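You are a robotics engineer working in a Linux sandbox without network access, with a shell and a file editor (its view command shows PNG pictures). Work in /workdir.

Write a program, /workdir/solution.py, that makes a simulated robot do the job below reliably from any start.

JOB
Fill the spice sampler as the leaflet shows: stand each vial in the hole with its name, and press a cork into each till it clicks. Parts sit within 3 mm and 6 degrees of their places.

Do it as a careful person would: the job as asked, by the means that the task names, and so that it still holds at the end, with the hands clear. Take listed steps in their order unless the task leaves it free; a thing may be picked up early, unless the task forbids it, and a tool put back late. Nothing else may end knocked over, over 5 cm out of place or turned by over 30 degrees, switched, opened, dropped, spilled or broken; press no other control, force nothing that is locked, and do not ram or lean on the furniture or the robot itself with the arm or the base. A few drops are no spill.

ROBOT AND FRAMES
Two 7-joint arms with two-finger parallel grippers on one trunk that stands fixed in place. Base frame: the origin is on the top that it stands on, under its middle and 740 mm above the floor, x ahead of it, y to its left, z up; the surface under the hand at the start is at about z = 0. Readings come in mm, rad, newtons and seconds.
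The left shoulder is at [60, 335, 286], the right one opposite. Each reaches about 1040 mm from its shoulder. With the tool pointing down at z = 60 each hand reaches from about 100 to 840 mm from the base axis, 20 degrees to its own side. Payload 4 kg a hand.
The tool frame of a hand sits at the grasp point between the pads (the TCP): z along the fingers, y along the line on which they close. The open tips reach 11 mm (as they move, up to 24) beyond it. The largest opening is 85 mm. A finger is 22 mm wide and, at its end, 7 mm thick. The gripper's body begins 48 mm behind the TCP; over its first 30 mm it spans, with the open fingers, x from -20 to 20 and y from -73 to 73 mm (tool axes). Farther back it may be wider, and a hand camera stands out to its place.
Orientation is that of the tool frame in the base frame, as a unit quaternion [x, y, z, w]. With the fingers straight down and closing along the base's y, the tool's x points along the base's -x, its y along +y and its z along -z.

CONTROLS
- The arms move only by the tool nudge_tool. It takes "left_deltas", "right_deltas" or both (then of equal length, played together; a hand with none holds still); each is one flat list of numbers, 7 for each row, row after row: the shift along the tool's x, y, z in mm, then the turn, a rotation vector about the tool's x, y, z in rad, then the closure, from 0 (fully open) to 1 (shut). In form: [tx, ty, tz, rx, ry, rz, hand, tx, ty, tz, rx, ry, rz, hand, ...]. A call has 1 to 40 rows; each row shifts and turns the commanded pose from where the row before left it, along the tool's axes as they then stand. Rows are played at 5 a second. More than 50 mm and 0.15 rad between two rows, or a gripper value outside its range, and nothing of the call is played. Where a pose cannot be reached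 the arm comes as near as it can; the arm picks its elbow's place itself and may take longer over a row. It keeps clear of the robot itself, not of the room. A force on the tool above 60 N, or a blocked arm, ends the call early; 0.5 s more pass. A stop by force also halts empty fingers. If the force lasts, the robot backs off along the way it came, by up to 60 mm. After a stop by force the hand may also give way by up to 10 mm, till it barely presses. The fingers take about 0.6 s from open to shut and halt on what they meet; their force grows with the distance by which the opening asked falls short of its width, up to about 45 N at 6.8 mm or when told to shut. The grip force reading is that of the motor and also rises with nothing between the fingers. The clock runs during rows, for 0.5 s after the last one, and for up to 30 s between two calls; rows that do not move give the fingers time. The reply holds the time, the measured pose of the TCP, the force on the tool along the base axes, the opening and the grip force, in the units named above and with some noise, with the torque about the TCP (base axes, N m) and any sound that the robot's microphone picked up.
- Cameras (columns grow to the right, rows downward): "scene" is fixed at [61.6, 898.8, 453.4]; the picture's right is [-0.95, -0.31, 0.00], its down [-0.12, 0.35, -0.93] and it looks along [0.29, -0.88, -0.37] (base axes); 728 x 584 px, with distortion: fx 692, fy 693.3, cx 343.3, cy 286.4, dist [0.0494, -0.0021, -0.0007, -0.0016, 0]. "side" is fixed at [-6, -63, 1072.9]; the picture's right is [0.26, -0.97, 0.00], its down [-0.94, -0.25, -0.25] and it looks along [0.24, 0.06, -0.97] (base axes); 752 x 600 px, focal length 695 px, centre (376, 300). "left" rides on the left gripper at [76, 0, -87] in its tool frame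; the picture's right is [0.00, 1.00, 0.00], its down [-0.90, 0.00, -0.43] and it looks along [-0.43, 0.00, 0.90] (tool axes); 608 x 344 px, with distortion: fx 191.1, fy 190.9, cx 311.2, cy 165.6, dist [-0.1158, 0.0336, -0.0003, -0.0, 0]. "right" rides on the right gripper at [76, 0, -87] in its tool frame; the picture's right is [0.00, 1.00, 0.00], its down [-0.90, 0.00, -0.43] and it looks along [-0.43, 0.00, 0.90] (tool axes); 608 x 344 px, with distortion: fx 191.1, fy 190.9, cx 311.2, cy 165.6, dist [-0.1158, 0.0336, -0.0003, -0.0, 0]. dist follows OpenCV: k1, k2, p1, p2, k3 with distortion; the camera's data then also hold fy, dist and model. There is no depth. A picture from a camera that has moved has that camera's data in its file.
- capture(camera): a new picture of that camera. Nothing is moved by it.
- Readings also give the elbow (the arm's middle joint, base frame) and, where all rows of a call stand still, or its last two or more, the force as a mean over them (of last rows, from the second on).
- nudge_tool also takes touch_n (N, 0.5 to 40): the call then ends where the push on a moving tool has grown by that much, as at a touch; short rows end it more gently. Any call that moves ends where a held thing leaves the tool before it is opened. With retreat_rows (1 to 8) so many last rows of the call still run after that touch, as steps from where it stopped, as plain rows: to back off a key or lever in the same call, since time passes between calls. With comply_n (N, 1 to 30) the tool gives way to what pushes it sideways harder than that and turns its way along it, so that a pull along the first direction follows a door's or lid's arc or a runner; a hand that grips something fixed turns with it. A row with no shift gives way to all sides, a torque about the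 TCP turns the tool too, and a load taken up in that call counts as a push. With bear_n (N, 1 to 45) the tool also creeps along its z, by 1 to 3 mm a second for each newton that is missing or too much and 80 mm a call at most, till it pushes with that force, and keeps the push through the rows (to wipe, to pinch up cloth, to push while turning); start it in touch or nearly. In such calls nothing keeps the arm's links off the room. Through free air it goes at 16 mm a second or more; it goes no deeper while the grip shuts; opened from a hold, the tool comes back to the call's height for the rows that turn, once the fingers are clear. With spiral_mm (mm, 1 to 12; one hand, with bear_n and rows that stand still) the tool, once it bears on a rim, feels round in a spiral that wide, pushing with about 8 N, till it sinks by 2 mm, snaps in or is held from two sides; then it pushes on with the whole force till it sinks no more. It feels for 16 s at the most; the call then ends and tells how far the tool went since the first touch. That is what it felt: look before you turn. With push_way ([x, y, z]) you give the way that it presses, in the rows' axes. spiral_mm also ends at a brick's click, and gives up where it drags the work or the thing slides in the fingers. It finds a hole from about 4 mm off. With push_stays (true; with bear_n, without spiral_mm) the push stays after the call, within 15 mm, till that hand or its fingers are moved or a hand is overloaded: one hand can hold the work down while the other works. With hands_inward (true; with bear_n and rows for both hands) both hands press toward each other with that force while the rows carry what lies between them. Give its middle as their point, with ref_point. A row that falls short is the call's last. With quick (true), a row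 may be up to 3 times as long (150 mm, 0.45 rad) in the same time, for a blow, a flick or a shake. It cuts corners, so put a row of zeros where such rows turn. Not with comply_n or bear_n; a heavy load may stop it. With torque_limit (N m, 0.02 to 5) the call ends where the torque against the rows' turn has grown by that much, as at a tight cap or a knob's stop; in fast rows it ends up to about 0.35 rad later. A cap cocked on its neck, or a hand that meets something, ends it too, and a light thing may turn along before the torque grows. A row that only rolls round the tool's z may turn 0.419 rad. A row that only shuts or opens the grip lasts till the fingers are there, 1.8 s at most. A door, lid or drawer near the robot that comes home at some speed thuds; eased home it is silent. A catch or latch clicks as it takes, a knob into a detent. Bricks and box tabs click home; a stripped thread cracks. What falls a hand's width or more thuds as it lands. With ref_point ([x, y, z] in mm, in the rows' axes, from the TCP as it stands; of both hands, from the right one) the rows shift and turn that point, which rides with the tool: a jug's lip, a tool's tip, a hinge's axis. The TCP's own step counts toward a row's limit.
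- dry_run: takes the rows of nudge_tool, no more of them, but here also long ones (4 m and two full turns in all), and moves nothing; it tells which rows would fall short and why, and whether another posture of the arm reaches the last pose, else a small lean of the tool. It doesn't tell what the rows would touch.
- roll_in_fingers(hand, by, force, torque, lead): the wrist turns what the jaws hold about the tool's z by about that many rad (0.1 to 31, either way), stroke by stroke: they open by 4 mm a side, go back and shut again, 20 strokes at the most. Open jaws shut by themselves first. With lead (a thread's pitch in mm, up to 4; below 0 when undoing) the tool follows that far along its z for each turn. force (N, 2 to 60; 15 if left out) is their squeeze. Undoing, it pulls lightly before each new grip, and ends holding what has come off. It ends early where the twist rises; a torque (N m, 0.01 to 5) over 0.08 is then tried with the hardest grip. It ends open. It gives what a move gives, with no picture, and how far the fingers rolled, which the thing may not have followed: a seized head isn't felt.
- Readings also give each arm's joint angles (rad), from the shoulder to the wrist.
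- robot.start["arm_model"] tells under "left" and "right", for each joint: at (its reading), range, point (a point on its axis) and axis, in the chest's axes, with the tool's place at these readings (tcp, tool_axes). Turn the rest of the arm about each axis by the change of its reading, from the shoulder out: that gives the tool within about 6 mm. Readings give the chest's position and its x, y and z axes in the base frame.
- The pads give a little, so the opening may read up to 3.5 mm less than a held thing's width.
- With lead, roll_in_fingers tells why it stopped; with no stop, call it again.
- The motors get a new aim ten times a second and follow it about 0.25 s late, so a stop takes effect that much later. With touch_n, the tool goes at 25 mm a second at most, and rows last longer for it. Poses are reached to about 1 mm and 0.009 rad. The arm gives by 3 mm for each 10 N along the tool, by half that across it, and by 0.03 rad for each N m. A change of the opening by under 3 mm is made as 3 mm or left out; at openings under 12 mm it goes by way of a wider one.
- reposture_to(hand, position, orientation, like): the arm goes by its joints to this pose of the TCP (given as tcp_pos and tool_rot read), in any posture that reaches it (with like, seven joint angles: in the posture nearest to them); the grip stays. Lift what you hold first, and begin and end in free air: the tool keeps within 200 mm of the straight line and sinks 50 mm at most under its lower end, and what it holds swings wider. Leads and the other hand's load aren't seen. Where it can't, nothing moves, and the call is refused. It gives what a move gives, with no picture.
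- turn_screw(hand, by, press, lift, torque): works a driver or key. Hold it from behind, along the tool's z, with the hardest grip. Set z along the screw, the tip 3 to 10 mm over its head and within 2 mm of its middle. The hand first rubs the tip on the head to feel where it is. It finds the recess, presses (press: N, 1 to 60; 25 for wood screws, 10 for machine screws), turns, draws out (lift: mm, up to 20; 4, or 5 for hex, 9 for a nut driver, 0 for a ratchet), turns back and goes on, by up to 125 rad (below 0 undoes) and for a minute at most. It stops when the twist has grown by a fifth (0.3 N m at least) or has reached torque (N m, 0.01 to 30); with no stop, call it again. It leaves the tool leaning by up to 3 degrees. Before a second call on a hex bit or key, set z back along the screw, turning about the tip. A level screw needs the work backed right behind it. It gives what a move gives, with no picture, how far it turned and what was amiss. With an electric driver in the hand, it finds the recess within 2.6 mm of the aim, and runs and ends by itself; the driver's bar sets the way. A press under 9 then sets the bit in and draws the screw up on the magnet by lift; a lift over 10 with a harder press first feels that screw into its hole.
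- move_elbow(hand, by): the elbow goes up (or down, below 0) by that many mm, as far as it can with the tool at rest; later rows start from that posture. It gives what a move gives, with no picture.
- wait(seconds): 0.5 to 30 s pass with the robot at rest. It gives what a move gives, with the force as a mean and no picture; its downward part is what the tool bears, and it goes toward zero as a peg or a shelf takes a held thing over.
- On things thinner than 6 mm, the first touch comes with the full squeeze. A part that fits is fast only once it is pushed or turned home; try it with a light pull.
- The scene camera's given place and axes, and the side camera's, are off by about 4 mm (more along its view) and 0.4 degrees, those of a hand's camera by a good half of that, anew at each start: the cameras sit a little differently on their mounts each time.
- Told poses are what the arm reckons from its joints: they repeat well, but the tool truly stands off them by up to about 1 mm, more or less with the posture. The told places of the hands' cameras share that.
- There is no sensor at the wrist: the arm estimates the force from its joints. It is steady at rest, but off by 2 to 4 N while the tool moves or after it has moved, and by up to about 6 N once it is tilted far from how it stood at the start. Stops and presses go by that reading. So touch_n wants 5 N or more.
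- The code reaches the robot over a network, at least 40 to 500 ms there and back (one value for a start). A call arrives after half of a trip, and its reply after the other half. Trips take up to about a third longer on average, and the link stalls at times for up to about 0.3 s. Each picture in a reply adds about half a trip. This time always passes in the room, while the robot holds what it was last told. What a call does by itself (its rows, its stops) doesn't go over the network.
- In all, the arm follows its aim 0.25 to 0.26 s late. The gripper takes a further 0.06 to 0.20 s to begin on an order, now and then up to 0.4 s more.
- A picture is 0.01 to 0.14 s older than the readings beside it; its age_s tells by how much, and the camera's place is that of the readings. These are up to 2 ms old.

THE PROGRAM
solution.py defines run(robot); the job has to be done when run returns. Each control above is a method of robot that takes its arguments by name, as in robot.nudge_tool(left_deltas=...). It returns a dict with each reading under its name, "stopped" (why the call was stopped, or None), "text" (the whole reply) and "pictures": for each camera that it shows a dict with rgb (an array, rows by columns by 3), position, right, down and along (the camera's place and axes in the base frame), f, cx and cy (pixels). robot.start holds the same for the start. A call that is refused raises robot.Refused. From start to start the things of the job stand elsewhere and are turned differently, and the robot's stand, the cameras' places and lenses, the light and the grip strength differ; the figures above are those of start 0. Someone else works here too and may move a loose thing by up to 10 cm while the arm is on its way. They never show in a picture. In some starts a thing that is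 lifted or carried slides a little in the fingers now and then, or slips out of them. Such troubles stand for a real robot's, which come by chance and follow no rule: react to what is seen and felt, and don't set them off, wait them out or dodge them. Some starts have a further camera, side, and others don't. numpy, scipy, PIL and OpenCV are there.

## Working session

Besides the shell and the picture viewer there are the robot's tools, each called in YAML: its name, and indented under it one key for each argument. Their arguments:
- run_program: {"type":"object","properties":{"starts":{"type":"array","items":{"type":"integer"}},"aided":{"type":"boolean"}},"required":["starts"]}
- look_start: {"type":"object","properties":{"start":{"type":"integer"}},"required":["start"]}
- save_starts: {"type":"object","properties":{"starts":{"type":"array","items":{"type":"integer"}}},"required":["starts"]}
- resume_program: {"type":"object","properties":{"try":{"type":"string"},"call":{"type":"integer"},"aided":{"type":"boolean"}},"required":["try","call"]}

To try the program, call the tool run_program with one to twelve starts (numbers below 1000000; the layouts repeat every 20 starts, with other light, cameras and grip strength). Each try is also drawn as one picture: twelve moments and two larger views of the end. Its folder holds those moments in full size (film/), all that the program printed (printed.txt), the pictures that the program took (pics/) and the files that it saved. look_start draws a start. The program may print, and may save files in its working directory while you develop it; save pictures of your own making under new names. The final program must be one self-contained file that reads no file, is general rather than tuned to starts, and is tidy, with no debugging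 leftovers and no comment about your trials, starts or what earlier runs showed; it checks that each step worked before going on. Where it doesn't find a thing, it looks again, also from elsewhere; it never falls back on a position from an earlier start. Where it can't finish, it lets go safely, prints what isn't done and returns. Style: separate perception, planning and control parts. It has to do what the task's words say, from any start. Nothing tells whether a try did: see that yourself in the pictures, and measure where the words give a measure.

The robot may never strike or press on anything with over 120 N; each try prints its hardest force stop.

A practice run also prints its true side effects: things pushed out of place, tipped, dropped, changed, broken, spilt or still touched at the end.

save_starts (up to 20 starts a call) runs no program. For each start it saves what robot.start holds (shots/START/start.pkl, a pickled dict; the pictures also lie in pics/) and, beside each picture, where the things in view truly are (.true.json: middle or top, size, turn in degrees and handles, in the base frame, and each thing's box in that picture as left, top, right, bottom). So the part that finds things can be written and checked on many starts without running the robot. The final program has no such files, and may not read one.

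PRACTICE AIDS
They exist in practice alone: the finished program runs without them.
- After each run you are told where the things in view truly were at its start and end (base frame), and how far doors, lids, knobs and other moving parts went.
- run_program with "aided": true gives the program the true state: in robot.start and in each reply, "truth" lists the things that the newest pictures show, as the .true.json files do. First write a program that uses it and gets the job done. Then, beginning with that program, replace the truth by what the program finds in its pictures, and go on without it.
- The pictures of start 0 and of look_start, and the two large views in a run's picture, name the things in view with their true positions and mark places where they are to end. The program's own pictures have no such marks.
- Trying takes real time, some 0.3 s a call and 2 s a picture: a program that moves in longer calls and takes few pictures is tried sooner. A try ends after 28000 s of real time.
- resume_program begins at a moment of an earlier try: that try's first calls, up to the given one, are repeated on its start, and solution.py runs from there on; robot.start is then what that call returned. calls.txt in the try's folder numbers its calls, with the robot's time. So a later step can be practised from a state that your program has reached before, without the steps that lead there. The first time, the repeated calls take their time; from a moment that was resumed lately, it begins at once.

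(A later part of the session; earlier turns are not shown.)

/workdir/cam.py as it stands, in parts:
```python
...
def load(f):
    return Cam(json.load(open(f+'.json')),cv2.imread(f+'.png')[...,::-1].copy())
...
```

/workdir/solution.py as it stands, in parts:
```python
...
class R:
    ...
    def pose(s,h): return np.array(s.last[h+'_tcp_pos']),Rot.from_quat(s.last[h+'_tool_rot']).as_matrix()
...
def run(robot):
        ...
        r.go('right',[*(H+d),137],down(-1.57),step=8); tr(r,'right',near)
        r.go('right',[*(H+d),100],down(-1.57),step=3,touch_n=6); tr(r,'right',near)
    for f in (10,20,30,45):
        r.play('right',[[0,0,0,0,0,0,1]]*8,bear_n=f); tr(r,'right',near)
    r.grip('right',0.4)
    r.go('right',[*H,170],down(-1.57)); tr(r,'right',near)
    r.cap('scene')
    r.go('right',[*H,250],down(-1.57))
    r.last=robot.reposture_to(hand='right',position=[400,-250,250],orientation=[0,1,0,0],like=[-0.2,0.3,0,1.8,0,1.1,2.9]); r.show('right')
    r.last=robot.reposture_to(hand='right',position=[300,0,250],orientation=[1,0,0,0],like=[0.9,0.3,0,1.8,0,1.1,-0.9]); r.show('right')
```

View /workdir/v/a.png

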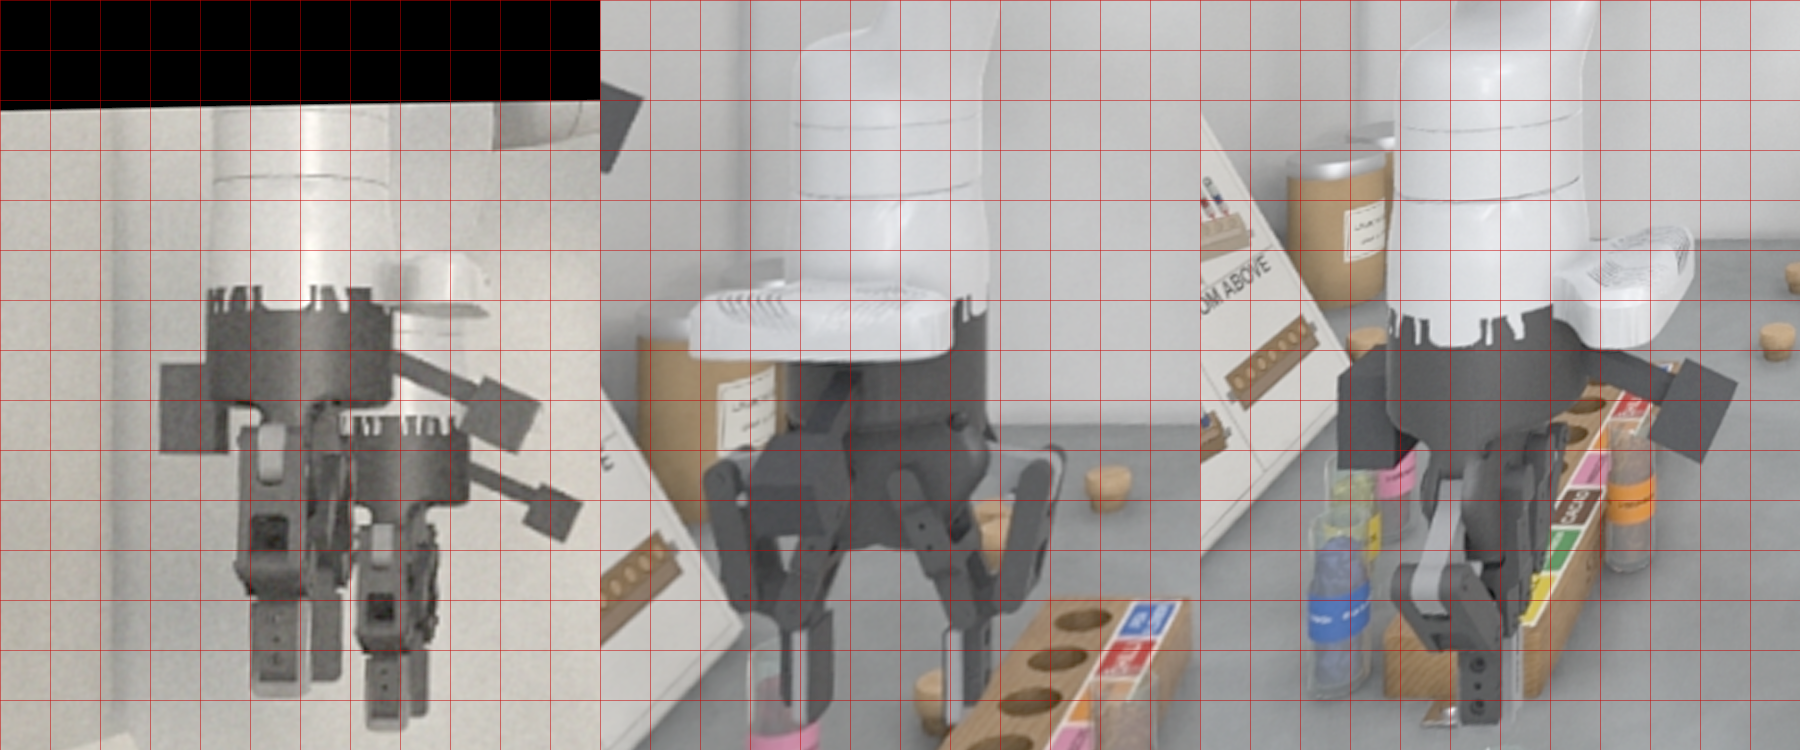

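```bash
mkdir -p /workdir/src; cd /workdir; cat > src/00_head.py <<'E'
"""Fill the spice sampler: stand each vial in the hole with its name, then cork them all.

The file has four parts:
  perception  finds the rack, the room and the parts in the hand cameras' pictures,
  planning    picks an arm, a grasp and a way that keep clear of everything,
  control     moves an arm and reads what it feels,
  the job     takes the leaflet's steps in their order and checks each of them.

Lengths are in mm, angles in rad, places in the base frame. A hand's pose is
[x, y, z, yaw, pitch]. The fingers always close along a level line; at yaw 0 the
camera is on the robot's side of them, and a pitch above 0 raises the camera's side.
"""
import copy
import itertools
from dataclasses import dataclass, replace

import cv2
import numpy as np
from scipy.optimize import least_squares, linear_sum_assignment, minimize
from scipy.spatial.transform import Rotation

UP = np.array([0.0, 0.0, 1.0])
HANDS = ("left", "right")

# The leaflet's steps for the vials; the corks come after them.
LEAFLET_STEPS = (("fennel", "cardamom"), ("cacao", "hibiscus"), ("cinnamon", "chilli", "pea flower"))
# A name is printed on the same colour on the rack and on the vial's band (RGB).
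NAME_COLOURS = {
    "fennel": (238, 208, 55), "cardamom": (65, 145, 72), "cacao": (82, 56, 45), "hibiscus": (212, 112, 150),
    "cinnamon": (212, 115, 35), "chilli": (168, 35, 35), "pea flower": (42, 76, 160)}

# The rack, in its own frame: the origin is the middle hole, the labels lie toward -x.
HOLES = 7
HOLE_PITCH = 48.0
HOLE_RADIUS = 15.4
HOLE_FLOOR = 8.0
RACK_TOP = 34.0
RACK_SPAN_X = (-55.0, 29.0)
RACK_HALF_LENGTH = 175.0
LABEL_SPAN_X = (-47.6, -24.3)
LABEL_HALF_WIDTH = 21.7

# The parts, measured from the end that goes in first.
VIAL_RADIUS, VIAL_LENGTH = 15.0, 88.0
BAND_SPAN = (27.5, 52.5)
SPICE_RADIUS, SPICE_SPAN = 11.8, (4.0, 71.0)
CORK_RADIUS, CORK_LENGTH = 16.0, 25.0
PLUG_RADIUS, PLUG_LENGTH = 11.8, 13.0
VIAL_MOUTH = HOLE_FLOOR + VIAL_LENGTH

# The leaflet's board leans back from its lower edge.
LEAFLET_WIDTH, LEAFLET_HEIGHT, LEAFLET_DEPTH = 420.0, 265.0, 193.0
LEAFLET_LEAN = np.radians(30.0)


class Trouble(Exception):
    """A step did not work; the job looks again and tries anew."""


def unit(v):
    return v / np.maximum(np.linalg.norm(v, axis=-1, keepdims=True), 1e-9)


def wrap(angle):
    return (angle + np.pi) % (2 * np.pi) - np.pi


def turn(axis, angle):
    """The rotation matrix for an angle about a unit axis."""
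    return cv2.Rodrigues(np.asarray(axis, float) * angle)[0]


def rotvec(matrix):
    return Rotation.from_matrix(matrix).as_rotvec()


def tool_axes(pose):
    """The tool's x, y and z axes, as columns, of a hand's pose."""
    cy, sy, cp, sp = np.cos(pose[3]), np.sin(pose[3]), np.cos(pose[4]), np.sin(pose[4])
    return np.array([[-cy * cp, -sy, -cy * sp], [-sy * cp, cy, -sy * sp], [sp, 0.0, -cp]])


def at_height(pose, z):
    return np.array([pose[0], pose[1], z, pose[3], pose[4]])


@dataclass(eq=False)
class Part:
    """A vial (by its name) or a cork. Its axis runs from its foot to the mouth or the head."""
    name: str
    foot: np.ndarray
    axis: np.ndarray
    score: float = 1.0

    @property
    def is_cork(self):
        return self.name == "cork"

    @property
    def radius(self):
        return CORK_RADIUS if self.is_cork else VIAL_RADIUS

    @property
    def length(self):
        return CORK_LENGTH if self.is_cork else VIAL_LENGTH

    @property
    def middle(self):
        return self.point(self.length / 2)

    @property
    def upright(self):
        return self.axis[2] > 0.8

    @property
    def lying(self):
        return abs(self.axis[2]) <= 0.8

    def point(self, height):
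        return self.foot + height * self.axis

    def moved(self, origin, axes):
        """This part, given in a frame with that origin and those axes, in the outer frame."""
        return replace(self, foot=origin + axes @ self.foot, axis=axes @ self.axis)

    def seen_from(self, origin, axes):
        """This part in a frame with that origin and those axes."""
        return replace(self, foot=axes.T @ (self.foot - origin), axis=axes.T @ self.axis)


@dataclass
class Rack:
    """The rack's place, and the name beside each hole, from the reader's left to right."""
    x: float
    y: float
    yaw: float
    names: tuple = ()

    def to_base(self, points, z=RACK_TOP):
        points = np.asarray(points, float)
        c, s = np.cos(self.yaw), np.sin(self.yaw)
        x, y = points[..., 0], points[..., 1]
        return np.stack([self.x + c * x - s * y, self.y + s * x + c * y, z + 0 * x], axis=-1)

    @staticmethod
    def hole_y(index):
        return ((HOLES - 1) / 2 - index) * HOLE_PITCH

    def hole(self, index, z=RACK_TOP):
        return self.to_base([0.0, self.hole_y(index)], z)

    def corners(self):
        flat = list(itertools.product(RACK_SPAN_X, (-RACK_HALF_LENGTH, RACK_HALF_LENGTH)))
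        return np.vstack([self.to_base(flat, 0.0), self.to_base(flat)])


@dataclass
class Leaflet:
    """The middle of the board's lower edge, and the way it leans (yaw 0: toward +x)."""
    x: float
    y: float
    yaw: float

    def board(self, across, height):
        """Points of the board, by their place along its lower edge and their height."""
        across, height = np.broadcast_arrays(across, height)
        back = height * np.tan(LEAFLET_LEAN)
        c, s = np.cos(self.yaw), np.sin(self.yaw)
        return np.stack([self.x + c * back - s * across, self.y + s * back + c * across, height], axis=-1)

    def corners(self):
        across = np.array([-0.5, 0.5]) * LEAFLET_WIDTH
        front = self.board(across, 0.0)
        behind = front + LEAFLET_DEPTH * np.array([np.cos(self.yaw), np.sin(self.yaw), 0.0])
        return np.vstack([front, behind, self.board(across, LEAFLET_HEIGHT)])


@dataclass
class Room:
    """What stands round the work: two walls, the leaflet and bulky things (boxes, low and high corner)."""
    right_wall: float = -480.0
    back_wall: float = 630.0
    left_edge: float = 740.0
    leaflet: Leaflet = None
    boxes: tuple = ()

E
cat > src/10_view.py <<'E'

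# ======================================================================================
# Perception
# ======================================================================================

class View:
    """One picture with its camera. The correction (a shift in mm and a turn in mrad, both in
    the camera's axes) makes up for how the camera sits on its mount."""

    def __init__(self, picture, correction=np.zeros(6), opening=85.0):
        self.rgb = np.asarray(picture["rgb"], np.float32)
        self.size = np.array(self.rgb.shape[1::-1])
        self.focal = np.array([picture["f"], picture.get("fy", picture["f"])], float)
        self.centre = np.array([picture["cx"], picture["cy"]], float)
        self.dist = np.asarray(picture.get("dist", np.zeros(5)), float)
        self.told_position = np.asarray(picture["position"], float)
        self.told_axes = np.array([picture["right"], picture["down"], picture["along"]], float)
        self.opening = opening
        self.position, self.axes = self._placed(correction)

    def _placed(self, correction):
        tilt = cv2.Rodrigues(np.asarray(correction[3:], float) / 1000)[0]
        return self.told_position + correction[:3] @ self.told_axes, tilt.T @ self.told_axes

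    def corrected(self, correction):
        view = copy.copy(self)
        view.position, view.axes = self._placed(correction)
        return view

    def project(self, points):
        local = (np.asarray(points, float) - self.position) @ self.axes.T
        depth = np.maximum(local[..., 2], 1.0)
        x, y = np.clip(local[..., 0] / depth, -5, 5), np.clip(local[..., 1] / depth, -5, 5)
        k1, k2, p1, p2, k3 = self.dist
        r2 = np.minimum(x * x + y * y, 6.0)
        gain = 1 + r2 * (k1 + r2 * (k2 + r2 * k3))
        bent = np.stack([x * gain + 2 * p1 * x * y + p2 * (r2 + 2 * x * x),
                         y * gain + 2 * p2 * x * y + p1 * (r2 + 2 * y * y)], axis=-1)
        return self.centre + self.focal * bent

    def on_level(self, pixels, z):
        """Where the rays through these pixels meet the level z."""
        pixels = np.asarray(pixels, float)
        matrix = np.array([[self.focal[0], 0, self.centre[0]], [0, self.focal[1], self.centre[1]], [0, 0, 1]])
        flat = cv2.undistortPointsIter(pixels.reshape(-1, 1, 2), matrix, self.dist, None, None,
                                       (cv2.TERM_CRITERIA_COUNT, 30, 0)).reshape(pixels.shape)
        rays = np.concatenate([flat, np.ones_like(flat[..., :1])], axis=-1) @ self.axes
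        return self.position + rays * ((z - self.position[2]) / np.minimum(rays[..., 2:], -1e-3))

    def inside(self, pixels, margin=2):
        return np.all((pixels >= margin) & (pixels < self.size - margin), axis=-1)

    def sample(self, pixels, image=None):
        image = self.rgb if image is None else image
        grid = np.asarray(pixels, np.float32).reshape(-1, pixels.shape[-2], 2)
        values = cv2.remap(image, grid, None, cv2.INTER_LINEAR, borderMode=cv2.BORDER_REPLICATE)
        return values.reshape(pixels.shape[:-1] + image.shape[2:])

    def paint(self, mask, points, grow=0):
        """Mark the picture of the convex body with these corners."""
        pairs = np.array(list(itertools.combinations(points, 2))) if len(points) <= 8 else None
        if pairs is not None:
            steps = np.linspace(0, 1, 9)[:, None, None]
            points = (pairs[:, 0] * (1 - steps) + pairs[:, 1] * steps).reshape(-1, 3)
        ahead = (points - self.position) @ self.axes[2] > 5
        if ahead.sum() > 2:
            hull = cv2.convexHull(np.round(self.project(points[ahead])).astype(np.int32))
            cv2.fillConvexPoly(mask, hull, 1)
            if grow:
                cv2.polylines(mask, [hull], True, 1, 2 * grow)
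        return mask

    def blank(self):
        return np.zeros(self.rgb.shape[:2], np.uint8)

    def hand_mask(self):
        """The pixels that the camera's own gripper covers."""
        mask = self.blank()
        x_axis = 0.904 * -self.told_axes[1] + 0.428 * -self.told_axes[2]
        z_axis = 0.428 * -self.told_axes[1] + 0.904 * self.told_axes[2]
        axes = np.column_stack([x_axis, self.told_axes[0], z_axis])
        origin = self.told_position - axes @ CAMERA_IN_TOOL
        for low, high in finger_boxes(self.opening):
            self.paint(mask, origin + box_corners(low, high) @ axes.T, grow=1)
        return mask.astype(bool)


def level_grid(x_span, y_span, z, step):
    x, y = np.meshgrid(np.arange(*x_span, step), np.arange(*y_span, step), indexing="ij")
    return np.stack([x, y, np.full_like(x, z)], axis=-1)


def mosaic(views, grid):
    """The colour that the views show at the grid's points; the nearer view counts more."""
    total, weight = np.zeros(grid.shape), np.zeros(grid.shape[:-1])
    for view in views:
        pixels = view.project(grid)
        seen = view.inside(pixels) & (view.sample(pixels, view.hand_mask().astype(np.float32)) < 0.01)
        share = seen * (300 / np.linalg.norm(grid - view.position, axis=-1)) ** 8
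        total += share[..., None] * view.sample(pixels)
        weight += share
    return (total / np.maximum(weight, 1e-12)[..., None]).astype(np.float32), weight > 0


def find_edges(view, image, points, outward, reach):
    """Look for a rise of the image's value across each model point, within reach pixels of it.

    Returns the pixels found, the directions across the edges and the rises."""
    pixels = view.project(points)
    across = unit(view.project(points + 0.1 * outward) - pixels)
    along = unit(view.project(points + 0.1 * np.cross(UP, outward)) - pixels)
    across = unit(across - along * np.sum(across * along, axis=-1, keepdims=True))
    steps = np.arange(-reach - 1, reach + 1.01, 0.5)
    profile = view.sample(pixels[:, None] + steps[:, None] * across[:, None], image)
    rise = profile[:, 3:] + profile[:, 2:-1] - profile[:, 1:-2] - profile[:, :-3]
    best = rise[:, 1:-1].argmax(axis=1) + 1
    before, peak, after = (rise[np.arange(len(rise)), best + k] for k in (-1, 0, 1))
    shift = steps[best] + 0.75 + 0.25 * (before - after) / np.minimum(before - 2 * peak + after, -1e-6)
    valid = (peak >= before) & (peak >= after) & view.inside(pixels, reach + 2)
    return pixels + np.where(valid, shift, 0)[:, None] * across, across, peak * valid


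# ---- The rack ------------------------------------------------------------------------

def rack_outline():
    """Points on the rims of the holes and of the labels, each with its outward direction."""
    angles = np.arange(24) * np.pi / 12
    ring = np.column_stack([np.cos(angles), np.sin(angles)])
    holes = [(HOLE_RADIUS * d + [0, Rack.hole_y(i)], d) for i in range(HOLES) for d in ring]
    labels = []
    for y in Rack.hole_y(np.arange(HOLES)):
        for side, x in zip((-1, 1), LABEL_SPAN_X):
            labels += [((x, y + along), (side, 0)) for along in np.linspace(-15, 15, 6)]
            labels += [((np.mean(LABEL_SPAN_X) + along, y + side * LABEL_HALF_WIDTH), (0, side))
                       for along in np.linspace(-6, 6, 4)]
    return np.array(holes, float), np.array(labels, float)


def rack_edges(view, rack, reach, hidden):
    """The rack's rims in a view: their places on the rack, their pixels, and the directions across."""
    found = []
    for outline, image in zip(rack_outline(), (view.rgb[..., 0], view.rgb.min(axis=2))):
        points = rack.to_base(outline[:, 0])
        outward = rack.to_base(outline[:, 0] + outline[:, 1]) - points
        pixels, across, rise = find_edges(view, np.ascontiguousarray(image), points, outward, reach)
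        good = (rise > 14) & (view.sample(pixels, hidden.astype(np.float32)) < 0.01)
        good &= unit(view.position - points)[:, 2] > 0.45
        found.append((outline[good, 0], pixels[good], across[good]))
    return [np.vstack(column) for column in zip(*found)]


def edge_misses(view, rack, edges, z=RACK_TOP):
    places, pixels, across = edges
    return np.sum((view.project(rack.to_base(places, z)) - pixels) * across, axis=1)


def find_rack(views):
    """Search the table for the row of dark holes with the labels beside it; None if it is not there."""
    step = 3.0
    grid = level_grid((40, 600), (-520, 520), RACK_TOP, step)
    colour, seen = mosaic(views, grid)
    logs = np.log(colour + 12)
    radius = np.hypot(*np.meshgrid(*[np.arange(-8, 9) * step] * 2))
    disc, ring = radius < 12, (radius > 17.5) & (radius < 23)
    dark = cv2.filter2D(logs[..., 0], -1, ring / ring.sum() - disc / disc.sum())
    whole = cv2.erode(seen.astype(np.uint8), np.ones((15, 15), np.uint8))
    holes = np.clip(dark, -0.3, 0.7) * whole
    patchy = cv2.blur(logs ** 2, (15, 15)) - cv2.blur(logs, (15, 15)) ** 2
    labels = np.minimum(np.sqrt(np.maximum(patchy[..., 1:].sum(axis=2), 0)), 0.6) * whole

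    best = (-np.inf, None)
    for yaw in np.radians(np.arange(-180, 180, 2.0)):
        score = 0
        for image, x in ((holes, 0.0), (labels, np.mean(LABEL_SPAN_X))):
            for dx, dy, _ in Rack(0, 0, yaw).to_base([(x, Rack.hole_y(i)) for i in range(HOLES)]) / step:
                score = score + np.roll(image, (-round(dx), -round(dy)), axis=(0, 1))
        cell = np.unravel_index(score.argmax(), score.shape)
        best = max(best, (score[cell], Rack(*grid[cell][:2], yaw)), key=lambda entry: entry[0])
    return best[1] if best[0] > 0.7 * HOLES else None


def calibrate(views, rack, correction):
    """Fit the rack's place and one hand camera's correction to several views of the rack.

    Returns both, and the share of the rims that were found where they should be."""
    state = np.concatenate([[rack.x, rack.y, rack.yaw], correction])
    hidden = [view.hand_mask() for view in views]
    for reach in (7, 5, 3, 2, 1.5):
        edges = [rack_edges(view.corrected(state[3:]), Rack(*state[:3]), reach, mask)
                 for view, mask in zip(views, hidden)]

        def misses(s):
            fits = [edge_misses(view.corrected(s[3:]), Rack(*s[:3]), e) for view, e in zip(views, edges)]
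            return np.concatenate(fits + [s[3:] / 12])

        fit = least_squares(misses, state, loss="cauchy", f_scale=0.25 * reach, x_scale="jac")
        state = fit.x
    share = np.sum(np.abs(fit.fun) < 0.6) / (len(views) * sum(map(len, rack_outline())))
    return replace(rack, x=state[0], y=state[1], yaw=state[2]), state[3:], share


def refit_rack(view, rack, hidden):
    """The rack as this very view shows it: it takes up the small errors of the arm's own reckoning."""
    state = np.array([rack.x, rack.y, rack.yaw])
    for reach in (3, 1.5):
        edges = rack_edges(view, Rack(*state), reach, hidden)
        if len(edges[0]) < 30:
            return rack

        def misses(s):
            return np.append(edge_misses(view, Rack(*s), edges), (s[2] - rack.yaw) * 500)

        state = least_squares(misses, state, loss="cauchy", f_scale=0.4, x_scale="jac").x
    if np.hypot(state[0] - rack.x, state[1] - rack.y) > 3:
        return rack
    return replace(rack, x=state[0], y=state[1], yaw=state[2])


def read_labels(views, rack):
    """The name beside each hole, told by its label's colour."""
    spots = np.array(list(itertools.product((-8.5, -7.5, 7.5, 8.5), np.linspace(-18, 18, 13))))
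    margins = np.array([(x, y) for x in (LABEL_SPAN_X[0] - 1, LABEL_SPAN_X[1] + 1) for y in range(-150, 151, 6)])
    places = np.array([spots + [np.mean(LABEL_SPAN_X), Rack.hole_y(i)] for i in range(HOLES)])
    colours = np.median([np.median(mosaic([view], rack.to_base(places))[0], axis=1) for view in views], axis=0)
    white = np.percentile(mosaic(views, rack.to_base(margins)[None])[0][0], 80, axis=0)
    seen = np.log(colours / white * 225 + 20)
    printed = np.log(np.array(list(NAME_COLOURS.values())) + 20.0)
    gap = seen[:, None] - printed[None]
    shade = gap.mean(axis=2, keepdims=True)
    _, order = linear_sum_assignment(np.sum((gap - 0.6 * shade) ** 2, axis=2))
    return tuple(list(NAME_COLOURS)[k] for k in order)

E
cat > src/05_hand.py <<'E'

# ---- The gripper's shape, in the tool frame ------------------------------------------

CAMERA_IN_TOOL = np.array([76.0, 0.0, -87.0])
WRIST_BEHIND_TCP = 309.5


def tip_reach(opening):
    """How far the finger tips stand beyond the TCP; the linkage moves them as it closes."""
    return np.sqrt(57.5 ** 2 - (opening / 2 - 5.7) ** 2) - 33.0


def box_corners(low, high):
    return np.array(list(itertools.product(*zip(low, high))), float)


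def finger_boxes(opening):
    """Boxes (low and high corner) round the pads, the links and the palm."""
    half, tip = opening / 2, tip_reach(opening)
    one_side = [((-11, half, tip - 38), (11, half + 7.5, tip)),
                ((-10, half, tip - 38), (10, half + 12, tip - 14)),
                ((-14, half, tip - 48), (14, half + 21, tip - 36)),
                ((-20, min(half - 3, 22), -64), (20, half + 14, tip - 42)),
                ((-16, half + 10, -100), (16, max(half + 31, 68), tip - 42))]
    mirrored = [((a[0], -b[1], a[2]), (b[0], -a[1], b[2])) for a, b in one_side]
    return one_side + mirrored + [((-20, -42, -100), (20, 42, -62))]

E
cat > build.sh <<'E'
#!/bin/sh
# usage: build.sh [extra dev files]
cat src/[0-9]*.py "$@" > solution.py
E
sh build.sh; cat > t_rack.py <<'E'
import solution as S, glob, json, cv2, numpy as np, time, pickle
np.set_printoptions(precision=3,suppress=True,linewidth=160)
def pic(f):
    d=json.load(open(f[:-4]+'.json')); d['rgb']=cv2.imread(f)[...,::-1]; return d
if __name__=='__main__':
  for h in('left','right'):
    vs=[S.View(pic(f)) for f in sorted(glob.glob(f'runs/003_start0/pics/*_{h}.png'))[1:9]]
    t=time.time(); r=S.find_rack(vs[:2]); print(r,time.time()-t)
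    t=time.time(); print(S.calibrate(vs,r,np.zeros(6)),time.time()-t)
    r,c,_=S.calibrate([vs[0],vs[2],vs[7]],r,np.zeros(6)); print(r,c,_)
    print(S.read_labels([v.corrected(c) for v in vs[:2]],r))
  for s in range(20):
    st=pickle.load(open(f'shots/{s}/start.pkl','rb'))
    print(s,S.find_rack([S.View(st['pictures'][h]) for h in S.HANDS]))
  o=[]
  for f,w in(('runs/004_start0/pics/005_left.png',55.1),('runs/004_start0/pics/010_left.png',30),('runs/002_start0/pics/008_left.png',85)):
    v=S.View(pic(f),np.array([1.2,1.09,-8,-3.5,-.4,-1.3]),w); im=v.rgb.copy(); im[v.hand_mask(),0]+=60; o.append(im)
  cv2.imwrite('v/a.png',np.hstack(o)[...,::-1])
E
python3 t_rack.py | sed 's/np.float64//g' | sed -E 's/([0-9]\.[0-9]{3})[0-9]+/\1/g'
```

```text
Rack(x=(337.0), y=(62.0), yaw=(0.0), names=()) 0.111
(Rack(x=(334.261), y=(59.755), yaw=(0.001), names=()), array([ 1.355,  0.793, -8.727, -5.225, -0.92 , -2.421]), (0.864)) 0.570
Rack(x=(334.129), y=(59.914), yaw=(0.008), names=()) [ 1.471  1.197 -8.54  -2.899  0.11  -7.858] 0.772
('fennel', 'cardamom', 'cacao', 'hibiscus', 'cinnamon', 'chilli', 'pea flower')
Rack(x=(337.0), y=(62.0), yaw=(0.0), names=()) 0.098
(Rack(x=(334.363), y=(60.095), yaw=(-0.001), names=()), array([ 1.611,  0.356, -1.338, -6.311,  3.448,  2.344]), (0.845)) 0.550
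Rack(x=(334.021), y=(60.029), yaw=(-0.021), names=()) [ 2.801 -0.078 -1.351 -7.589 -5.223 19.82 ] 0.826
('fennel', 'cardamom', 'cacao', 'hibiscus', 'cinnamon', 'chilli', 'pea flower')
0 Rack(x=(340.0), y=(62.0), yaw=(0.0), names=())
1 Rack(x=(286.0), y=(110.0), yaw=(0.0), names=())
2 Rack(x=(340.0), y=(8.0), yaw=(0.0), names=())
3 Rack(x=(337.0), y=(-37.0), yaw=(0.0), names=())
4 Rack(x=(340.0), y=(-88.0), yaw=(0.0), names=())
5 Rack(x=(295.0), y=(-94.0), yaw=(0.0), names=())
6 Rack(x=(292.0), y=(59.0), yaw=(0.0), names=())
7 Rack(x=(340.0), y=(-34.0), yaw=(0.0), names=())
8 Rack(x=(226.0), y=(11.0), yaw=(-3.141), names=())
9 Rack(x=(340.0), y=(-43.0), yaw=(0.0), names=())
10 Rack(x=(340.0), y=(-37.0), yaw=(0.0), names=())
11 Rack(x=(340.0), y=(56.0), yaw=(0.0), names=())
12 Rack(x=(340.0), y=(-88.0), yaw=(0.0), names=())
13 Rack(x=(277.0), y=(59.0), yaw=(-3.141), names=())
14 None
15 Rack(x=(241.0), y=(-91.0), yaw=(0.0), names=())
16 Rack(x=(430.0), y=(-37.0), yaw=(-3.141), names=())
17 Rack(x=(340.0), y=(-37.0), yaw=(0.0), names=())
18 Rack(x=(289.0), y=(5.0), yaw=(0.0), names=())
19 None[ WARN:0@4.346] global loadsave.cpp:1063 imwrite_ Unsupported depth image for selected encoder is fallbacked to CV_8U.
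```

View /workdir/v/a.png

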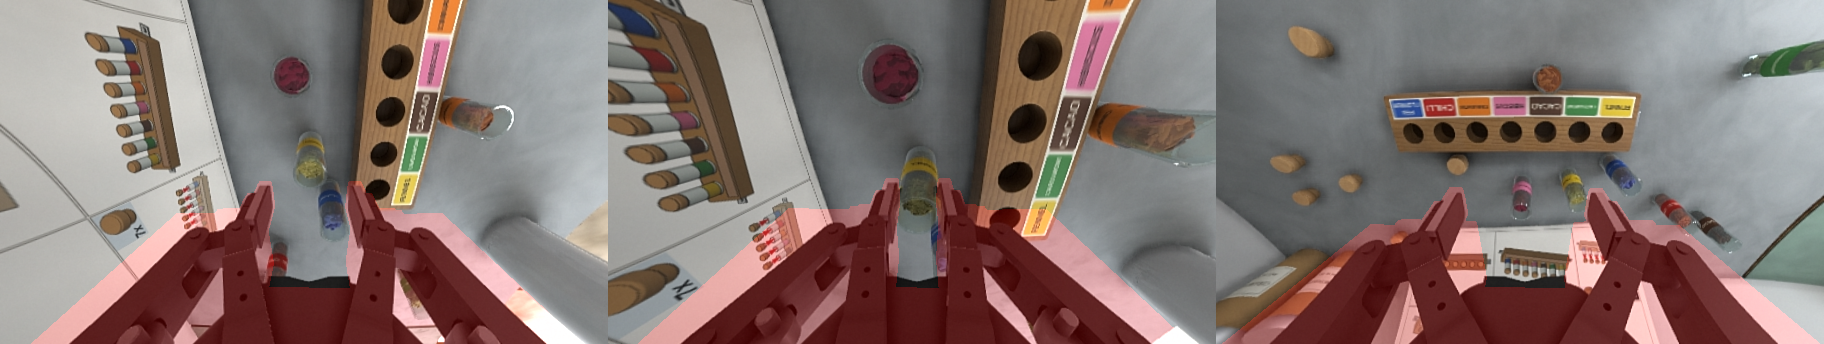

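```bash
cd /workdir; ls; ls src runs; cat build.sh; cat src/00_head.py src/05_hand.py
```

```text
ba.py
build.sh
cam.py
exlib.py
kintest.py
mont.py
pics
pr.sh
runs
shots
solution.py
src
start0
t_rack.py
v
runs:
002_start0
003_start0
004_start0
005_start0

src:
00_head.py
05_hand.py
10_view.py
#!/bin/sh
# usage: build.sh [extra dev files]
cat src/[0-9]*.py "$@" > solution.py
"""Fill the spice sampler: stand each vial in the hole with its name, then cork them all.

The file has four parts:
  perception  finds the rack, the room and the parts in the hand cameras' pictures,
  planning    picks an arm, a grasp and a way that keep clear of everything,
  control     moves an arm and reads what it feels,
  the job     takes the leaflet's steps in their order and checks each of them.

Lengths are in mm, angles in rad, places in the base frame. A hand's pose is
[x, y, z, yaw, pitch]. The fingers always close along a level line; at yaw 0 the
camera is on the robot's side of them, and a pitch above 0 raises the camera's side.
"""
import copy
import itertools
from dataclasses import dataclass, replace

import cv2
import numpy as np
from scipy.optimize import least_squares, linear_sum_assignment, minimize
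from scipy.spatial.transform import Rotation

UP = np.array([0.0, 0.0, 1.0])
HANDS = ("left", "right")

# The leaflet's steps for the vials; the corks come after them.
LEAFLET_STEPS = (("fennel", "cardamom"), ("cacao", "hibiscus"), ("cinnamon", "chilli", "pea flower"))
# A name is printed on the same colour on the rack and on the vial's band (RGB).
NAME_COLOURS = {
    "fennel": (238, 208, 55), "cardamom": (65, 145, 72), "cacao": (82, 56, 45), "hibiscus": (212, 112, 150),
    "cinnamon": (212, 115, 35), "chilli": (168, 35, 35), "pea flower": (42, 76, 160)}

# The rack, in its own frame: the origin is the middle hole, the labels lie toward -x.
HOLES = 7
HOLE_PITCH = 48.0
HOLE_RADIUS = 15.4
HOLE_FLOOR = 8.0
RACK_TOP = 34.0
RACK_SPAN_X = (-55.0, 29.0)
RACK_HALF_LENGTH = 175.0
LABEL_SPAN_X = (-47.6, -24.3)
LABEL_HALF_WIDTH = 21.7

# The parts, measured from the end that goes in first.
VIAL_RADIUS, VIAL_LENGTH = 15.0, 88.0
BAND_SPAN = (27.5, 52.5)
SPICE_RADIUS, SPICE_SPAN = 11.8, (4.0, 71.0)
CORK_RADIUS, CORK_LENGTH = 16.0, 25.0
PLUG_RADIUS, PLUG_LENGTH = 11.8, 13.0
VIAL_MOUTH = HOLE_FLOOR + VIAL_LENGTH

# The leaflet's board leans back from its lower edge.
LEAFLET_WIDTH, LEAFLET_HEIGHT, LEAFLET_DEPTH = 420.0, 265.0, 193.0
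LEAFLET_LEAN = np.radians(30.0)


class Trouble(Exception):
    """A step did not work; the job looks again and tries anew."""


def unit(v):
    return v / np.maximum(np.linalg.norm(v, axis=-1, keepdims=True), 1e-9)


def wrap(angle):
    return (angle + np.pi) % (2 * np.pi) - np.pi


def turn(axis, angle):
    """The rotation matrix for an angle about a unit axis."""
    return cv2.Rodrigues(np.asarray(axis, float) * angle)[0]


def rotvec(matrix):
    return Rotation.from_matrix(matrix).as_rotvec()


def tool_axes(pose):
    """The tool's x, y and z axes, as columns, of a hand's pose."""
    cy, sy, cp, sp = np.cos(pose[3]), np.sin(pose[3]), np.cos(pose[4]), np.sin(pose[4])
    return np.array([[-cy * cp, -sy, -cy * sp], [-sy * cp, cy, -sy * sp], [sp, 0.0, -cp]])


def at_height(pose, z):
    return np.array([pose[0], pose[1], z, pose[3], pose[4]])


@dataclass(eq=False)
class Part:
    """A vial (by its name) or a cork. Its axis runs from its foot to the mouth or the head."""
    name: str
    foot: np.ndarray
    axis: np.ndarray
    score: float = 1.0

    @property
    def is_cork(self):
        return self.name == "cork"

    @property
    def radius(self):
        return CORK_RADIUS if self.is_cork else VIAL_RADIUS

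    @property
    def length(self):
        return CORK_LENGTH if self.is_cork else VIAL_LENGTH

    @property
    def middle(self):
        return self.point(self.length / 2)

    @property
    def upright(self):
        return self.axis[2] > 0.8

    @property
    def lying(self):
        return abs(self.axis[2]) <= 0.8

    def point(self, height):
        return self.foot + height * self.axis

    def moved(self, origin, axes):
        """This part, given in a frame with that origin and those axes, in the outer frame."""
        return replace(self, foot=origin + axes @ self.foot, axis=axes @ self.axis)

    def seen_from(self, origin, axes):
        """This part in a frame with that origin and those axes."""
        return replace(self, foot=axes.T @ (self.foot - origin), axis=axes.T @ self.axis)


@dataclass
class Rack:
    """The rack's place, and the name beside each hole, from the reader's left to right."""
    x: float
    y: float
    yaw: float
    names: tuple = ()

    def to_base(self, points, z=RACK_TOP):
        points = np.asarray(points, float)
        c, s = np.cos(self.yaw), np.sin(self.yaw)
        x, y = points[..., 0], points[..., 1]
        return np.stack([self.x + c * x - s * y, self.y + s * x + c * y, z + 0 * x], axis=-1)

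    @staticmethod
    def hole_y(index):
        return ((HOLES - 1) / 2 - index) * HOLE_PITCH

    def hole(self, index, z=RACK_TOP):
        return self.to_base([0.0, self.hole_y(index)], z)

    def corners(self):
        flat = list(itertools.product(RACK_SPAN_X, (-RACK_HALF_LENGTH, RACK_HALF_LENGTH)))
        return np.vstack([self.to_base(flat, 0.0), self.to_base(flat)])


@dataclass
class Leaflet:
    """The middle of the board's lower edge, and the way it leans (yaw 0: toward +x)."""
    x: float
    y: float
    yaw: float

    def board(self, across, height):
        """Points of the board, by their place along its lower edge and their height."""
        across, height = np.broadcast_arrays(across, height)
        back = height * np.tan(LEAFLET_LEAN)
        c, s = np.cos(self.yaw), np.sin(self.yaw)
        return np.stack([self.x + c * back - s * across, self.y + s * back + c * across, height], axis=-1)

    def corners(self):
        across = np.array([-0.5, 0.5]) * LEAFLET_WIDTH
        front = self.board(across, 0.0)
        behind = front + LEAFLET_DEPTH * np.array([np.cos(self.yaw), np.sin(self.yaw), 0.0])
        return np.vstack([front, behind, self.board(across, LEAFLET_HEIGHT)])


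@dataclass
class Room:
    """What stands round the work: two walls, the leaflet and bulky things (boxes, low and high corner)."""
    right_wall: float = -480.0
    back_wall: float = 630.0
    left_edge: float = 740.0
    leaflet: Leaflet = None
    boxes: tuple = ()


# ---- The gripper's shape, in the tool frame ------------------------------------------

CAMERA_IN_TOOL = np.array([76.0, 0.0, -87.0])
WRIST_BEHIND_TCP = 309.5


def tip_reach(opening):
    """How far the finger tips stand beyond the TCP; the linkage moves them as it closes."""
    return np.sqrt(57.5 ** 2 - (opening / 2 - 5.7) ** 2) - 33.0


def box_corners(low, high):
    return np.array(list(itertools.product(*zip(low, high))), float)


def finger_boxes(opening):
    """Boxes (low and high corner) round the pads, the links and the palm."""
    half, tip = opening / 2, tip_reach(opening)
    one_side = [((-11, half, tip - 38), (11, half + 7.5, tip)),
                ((-10, half, tip - 38), (10, half + 12, tip - 14)),
                ((-14, half, tip - 48), (14, half + 21, tip - 36)),
                ((-20, min(half - 3, 22), -64), (20, half + 14, tip - 42)),
                ((-16, half + 10, -100), (16, max(half + 31, 68), tip - 42))]
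    mirrored = [((a[0], -b[1], a[2]), (b[0], -a[1], b[2])) for a, b in one_side]
    return one_side + mirrored + [((-20, -42, -100), (20, 42, -62))]
```

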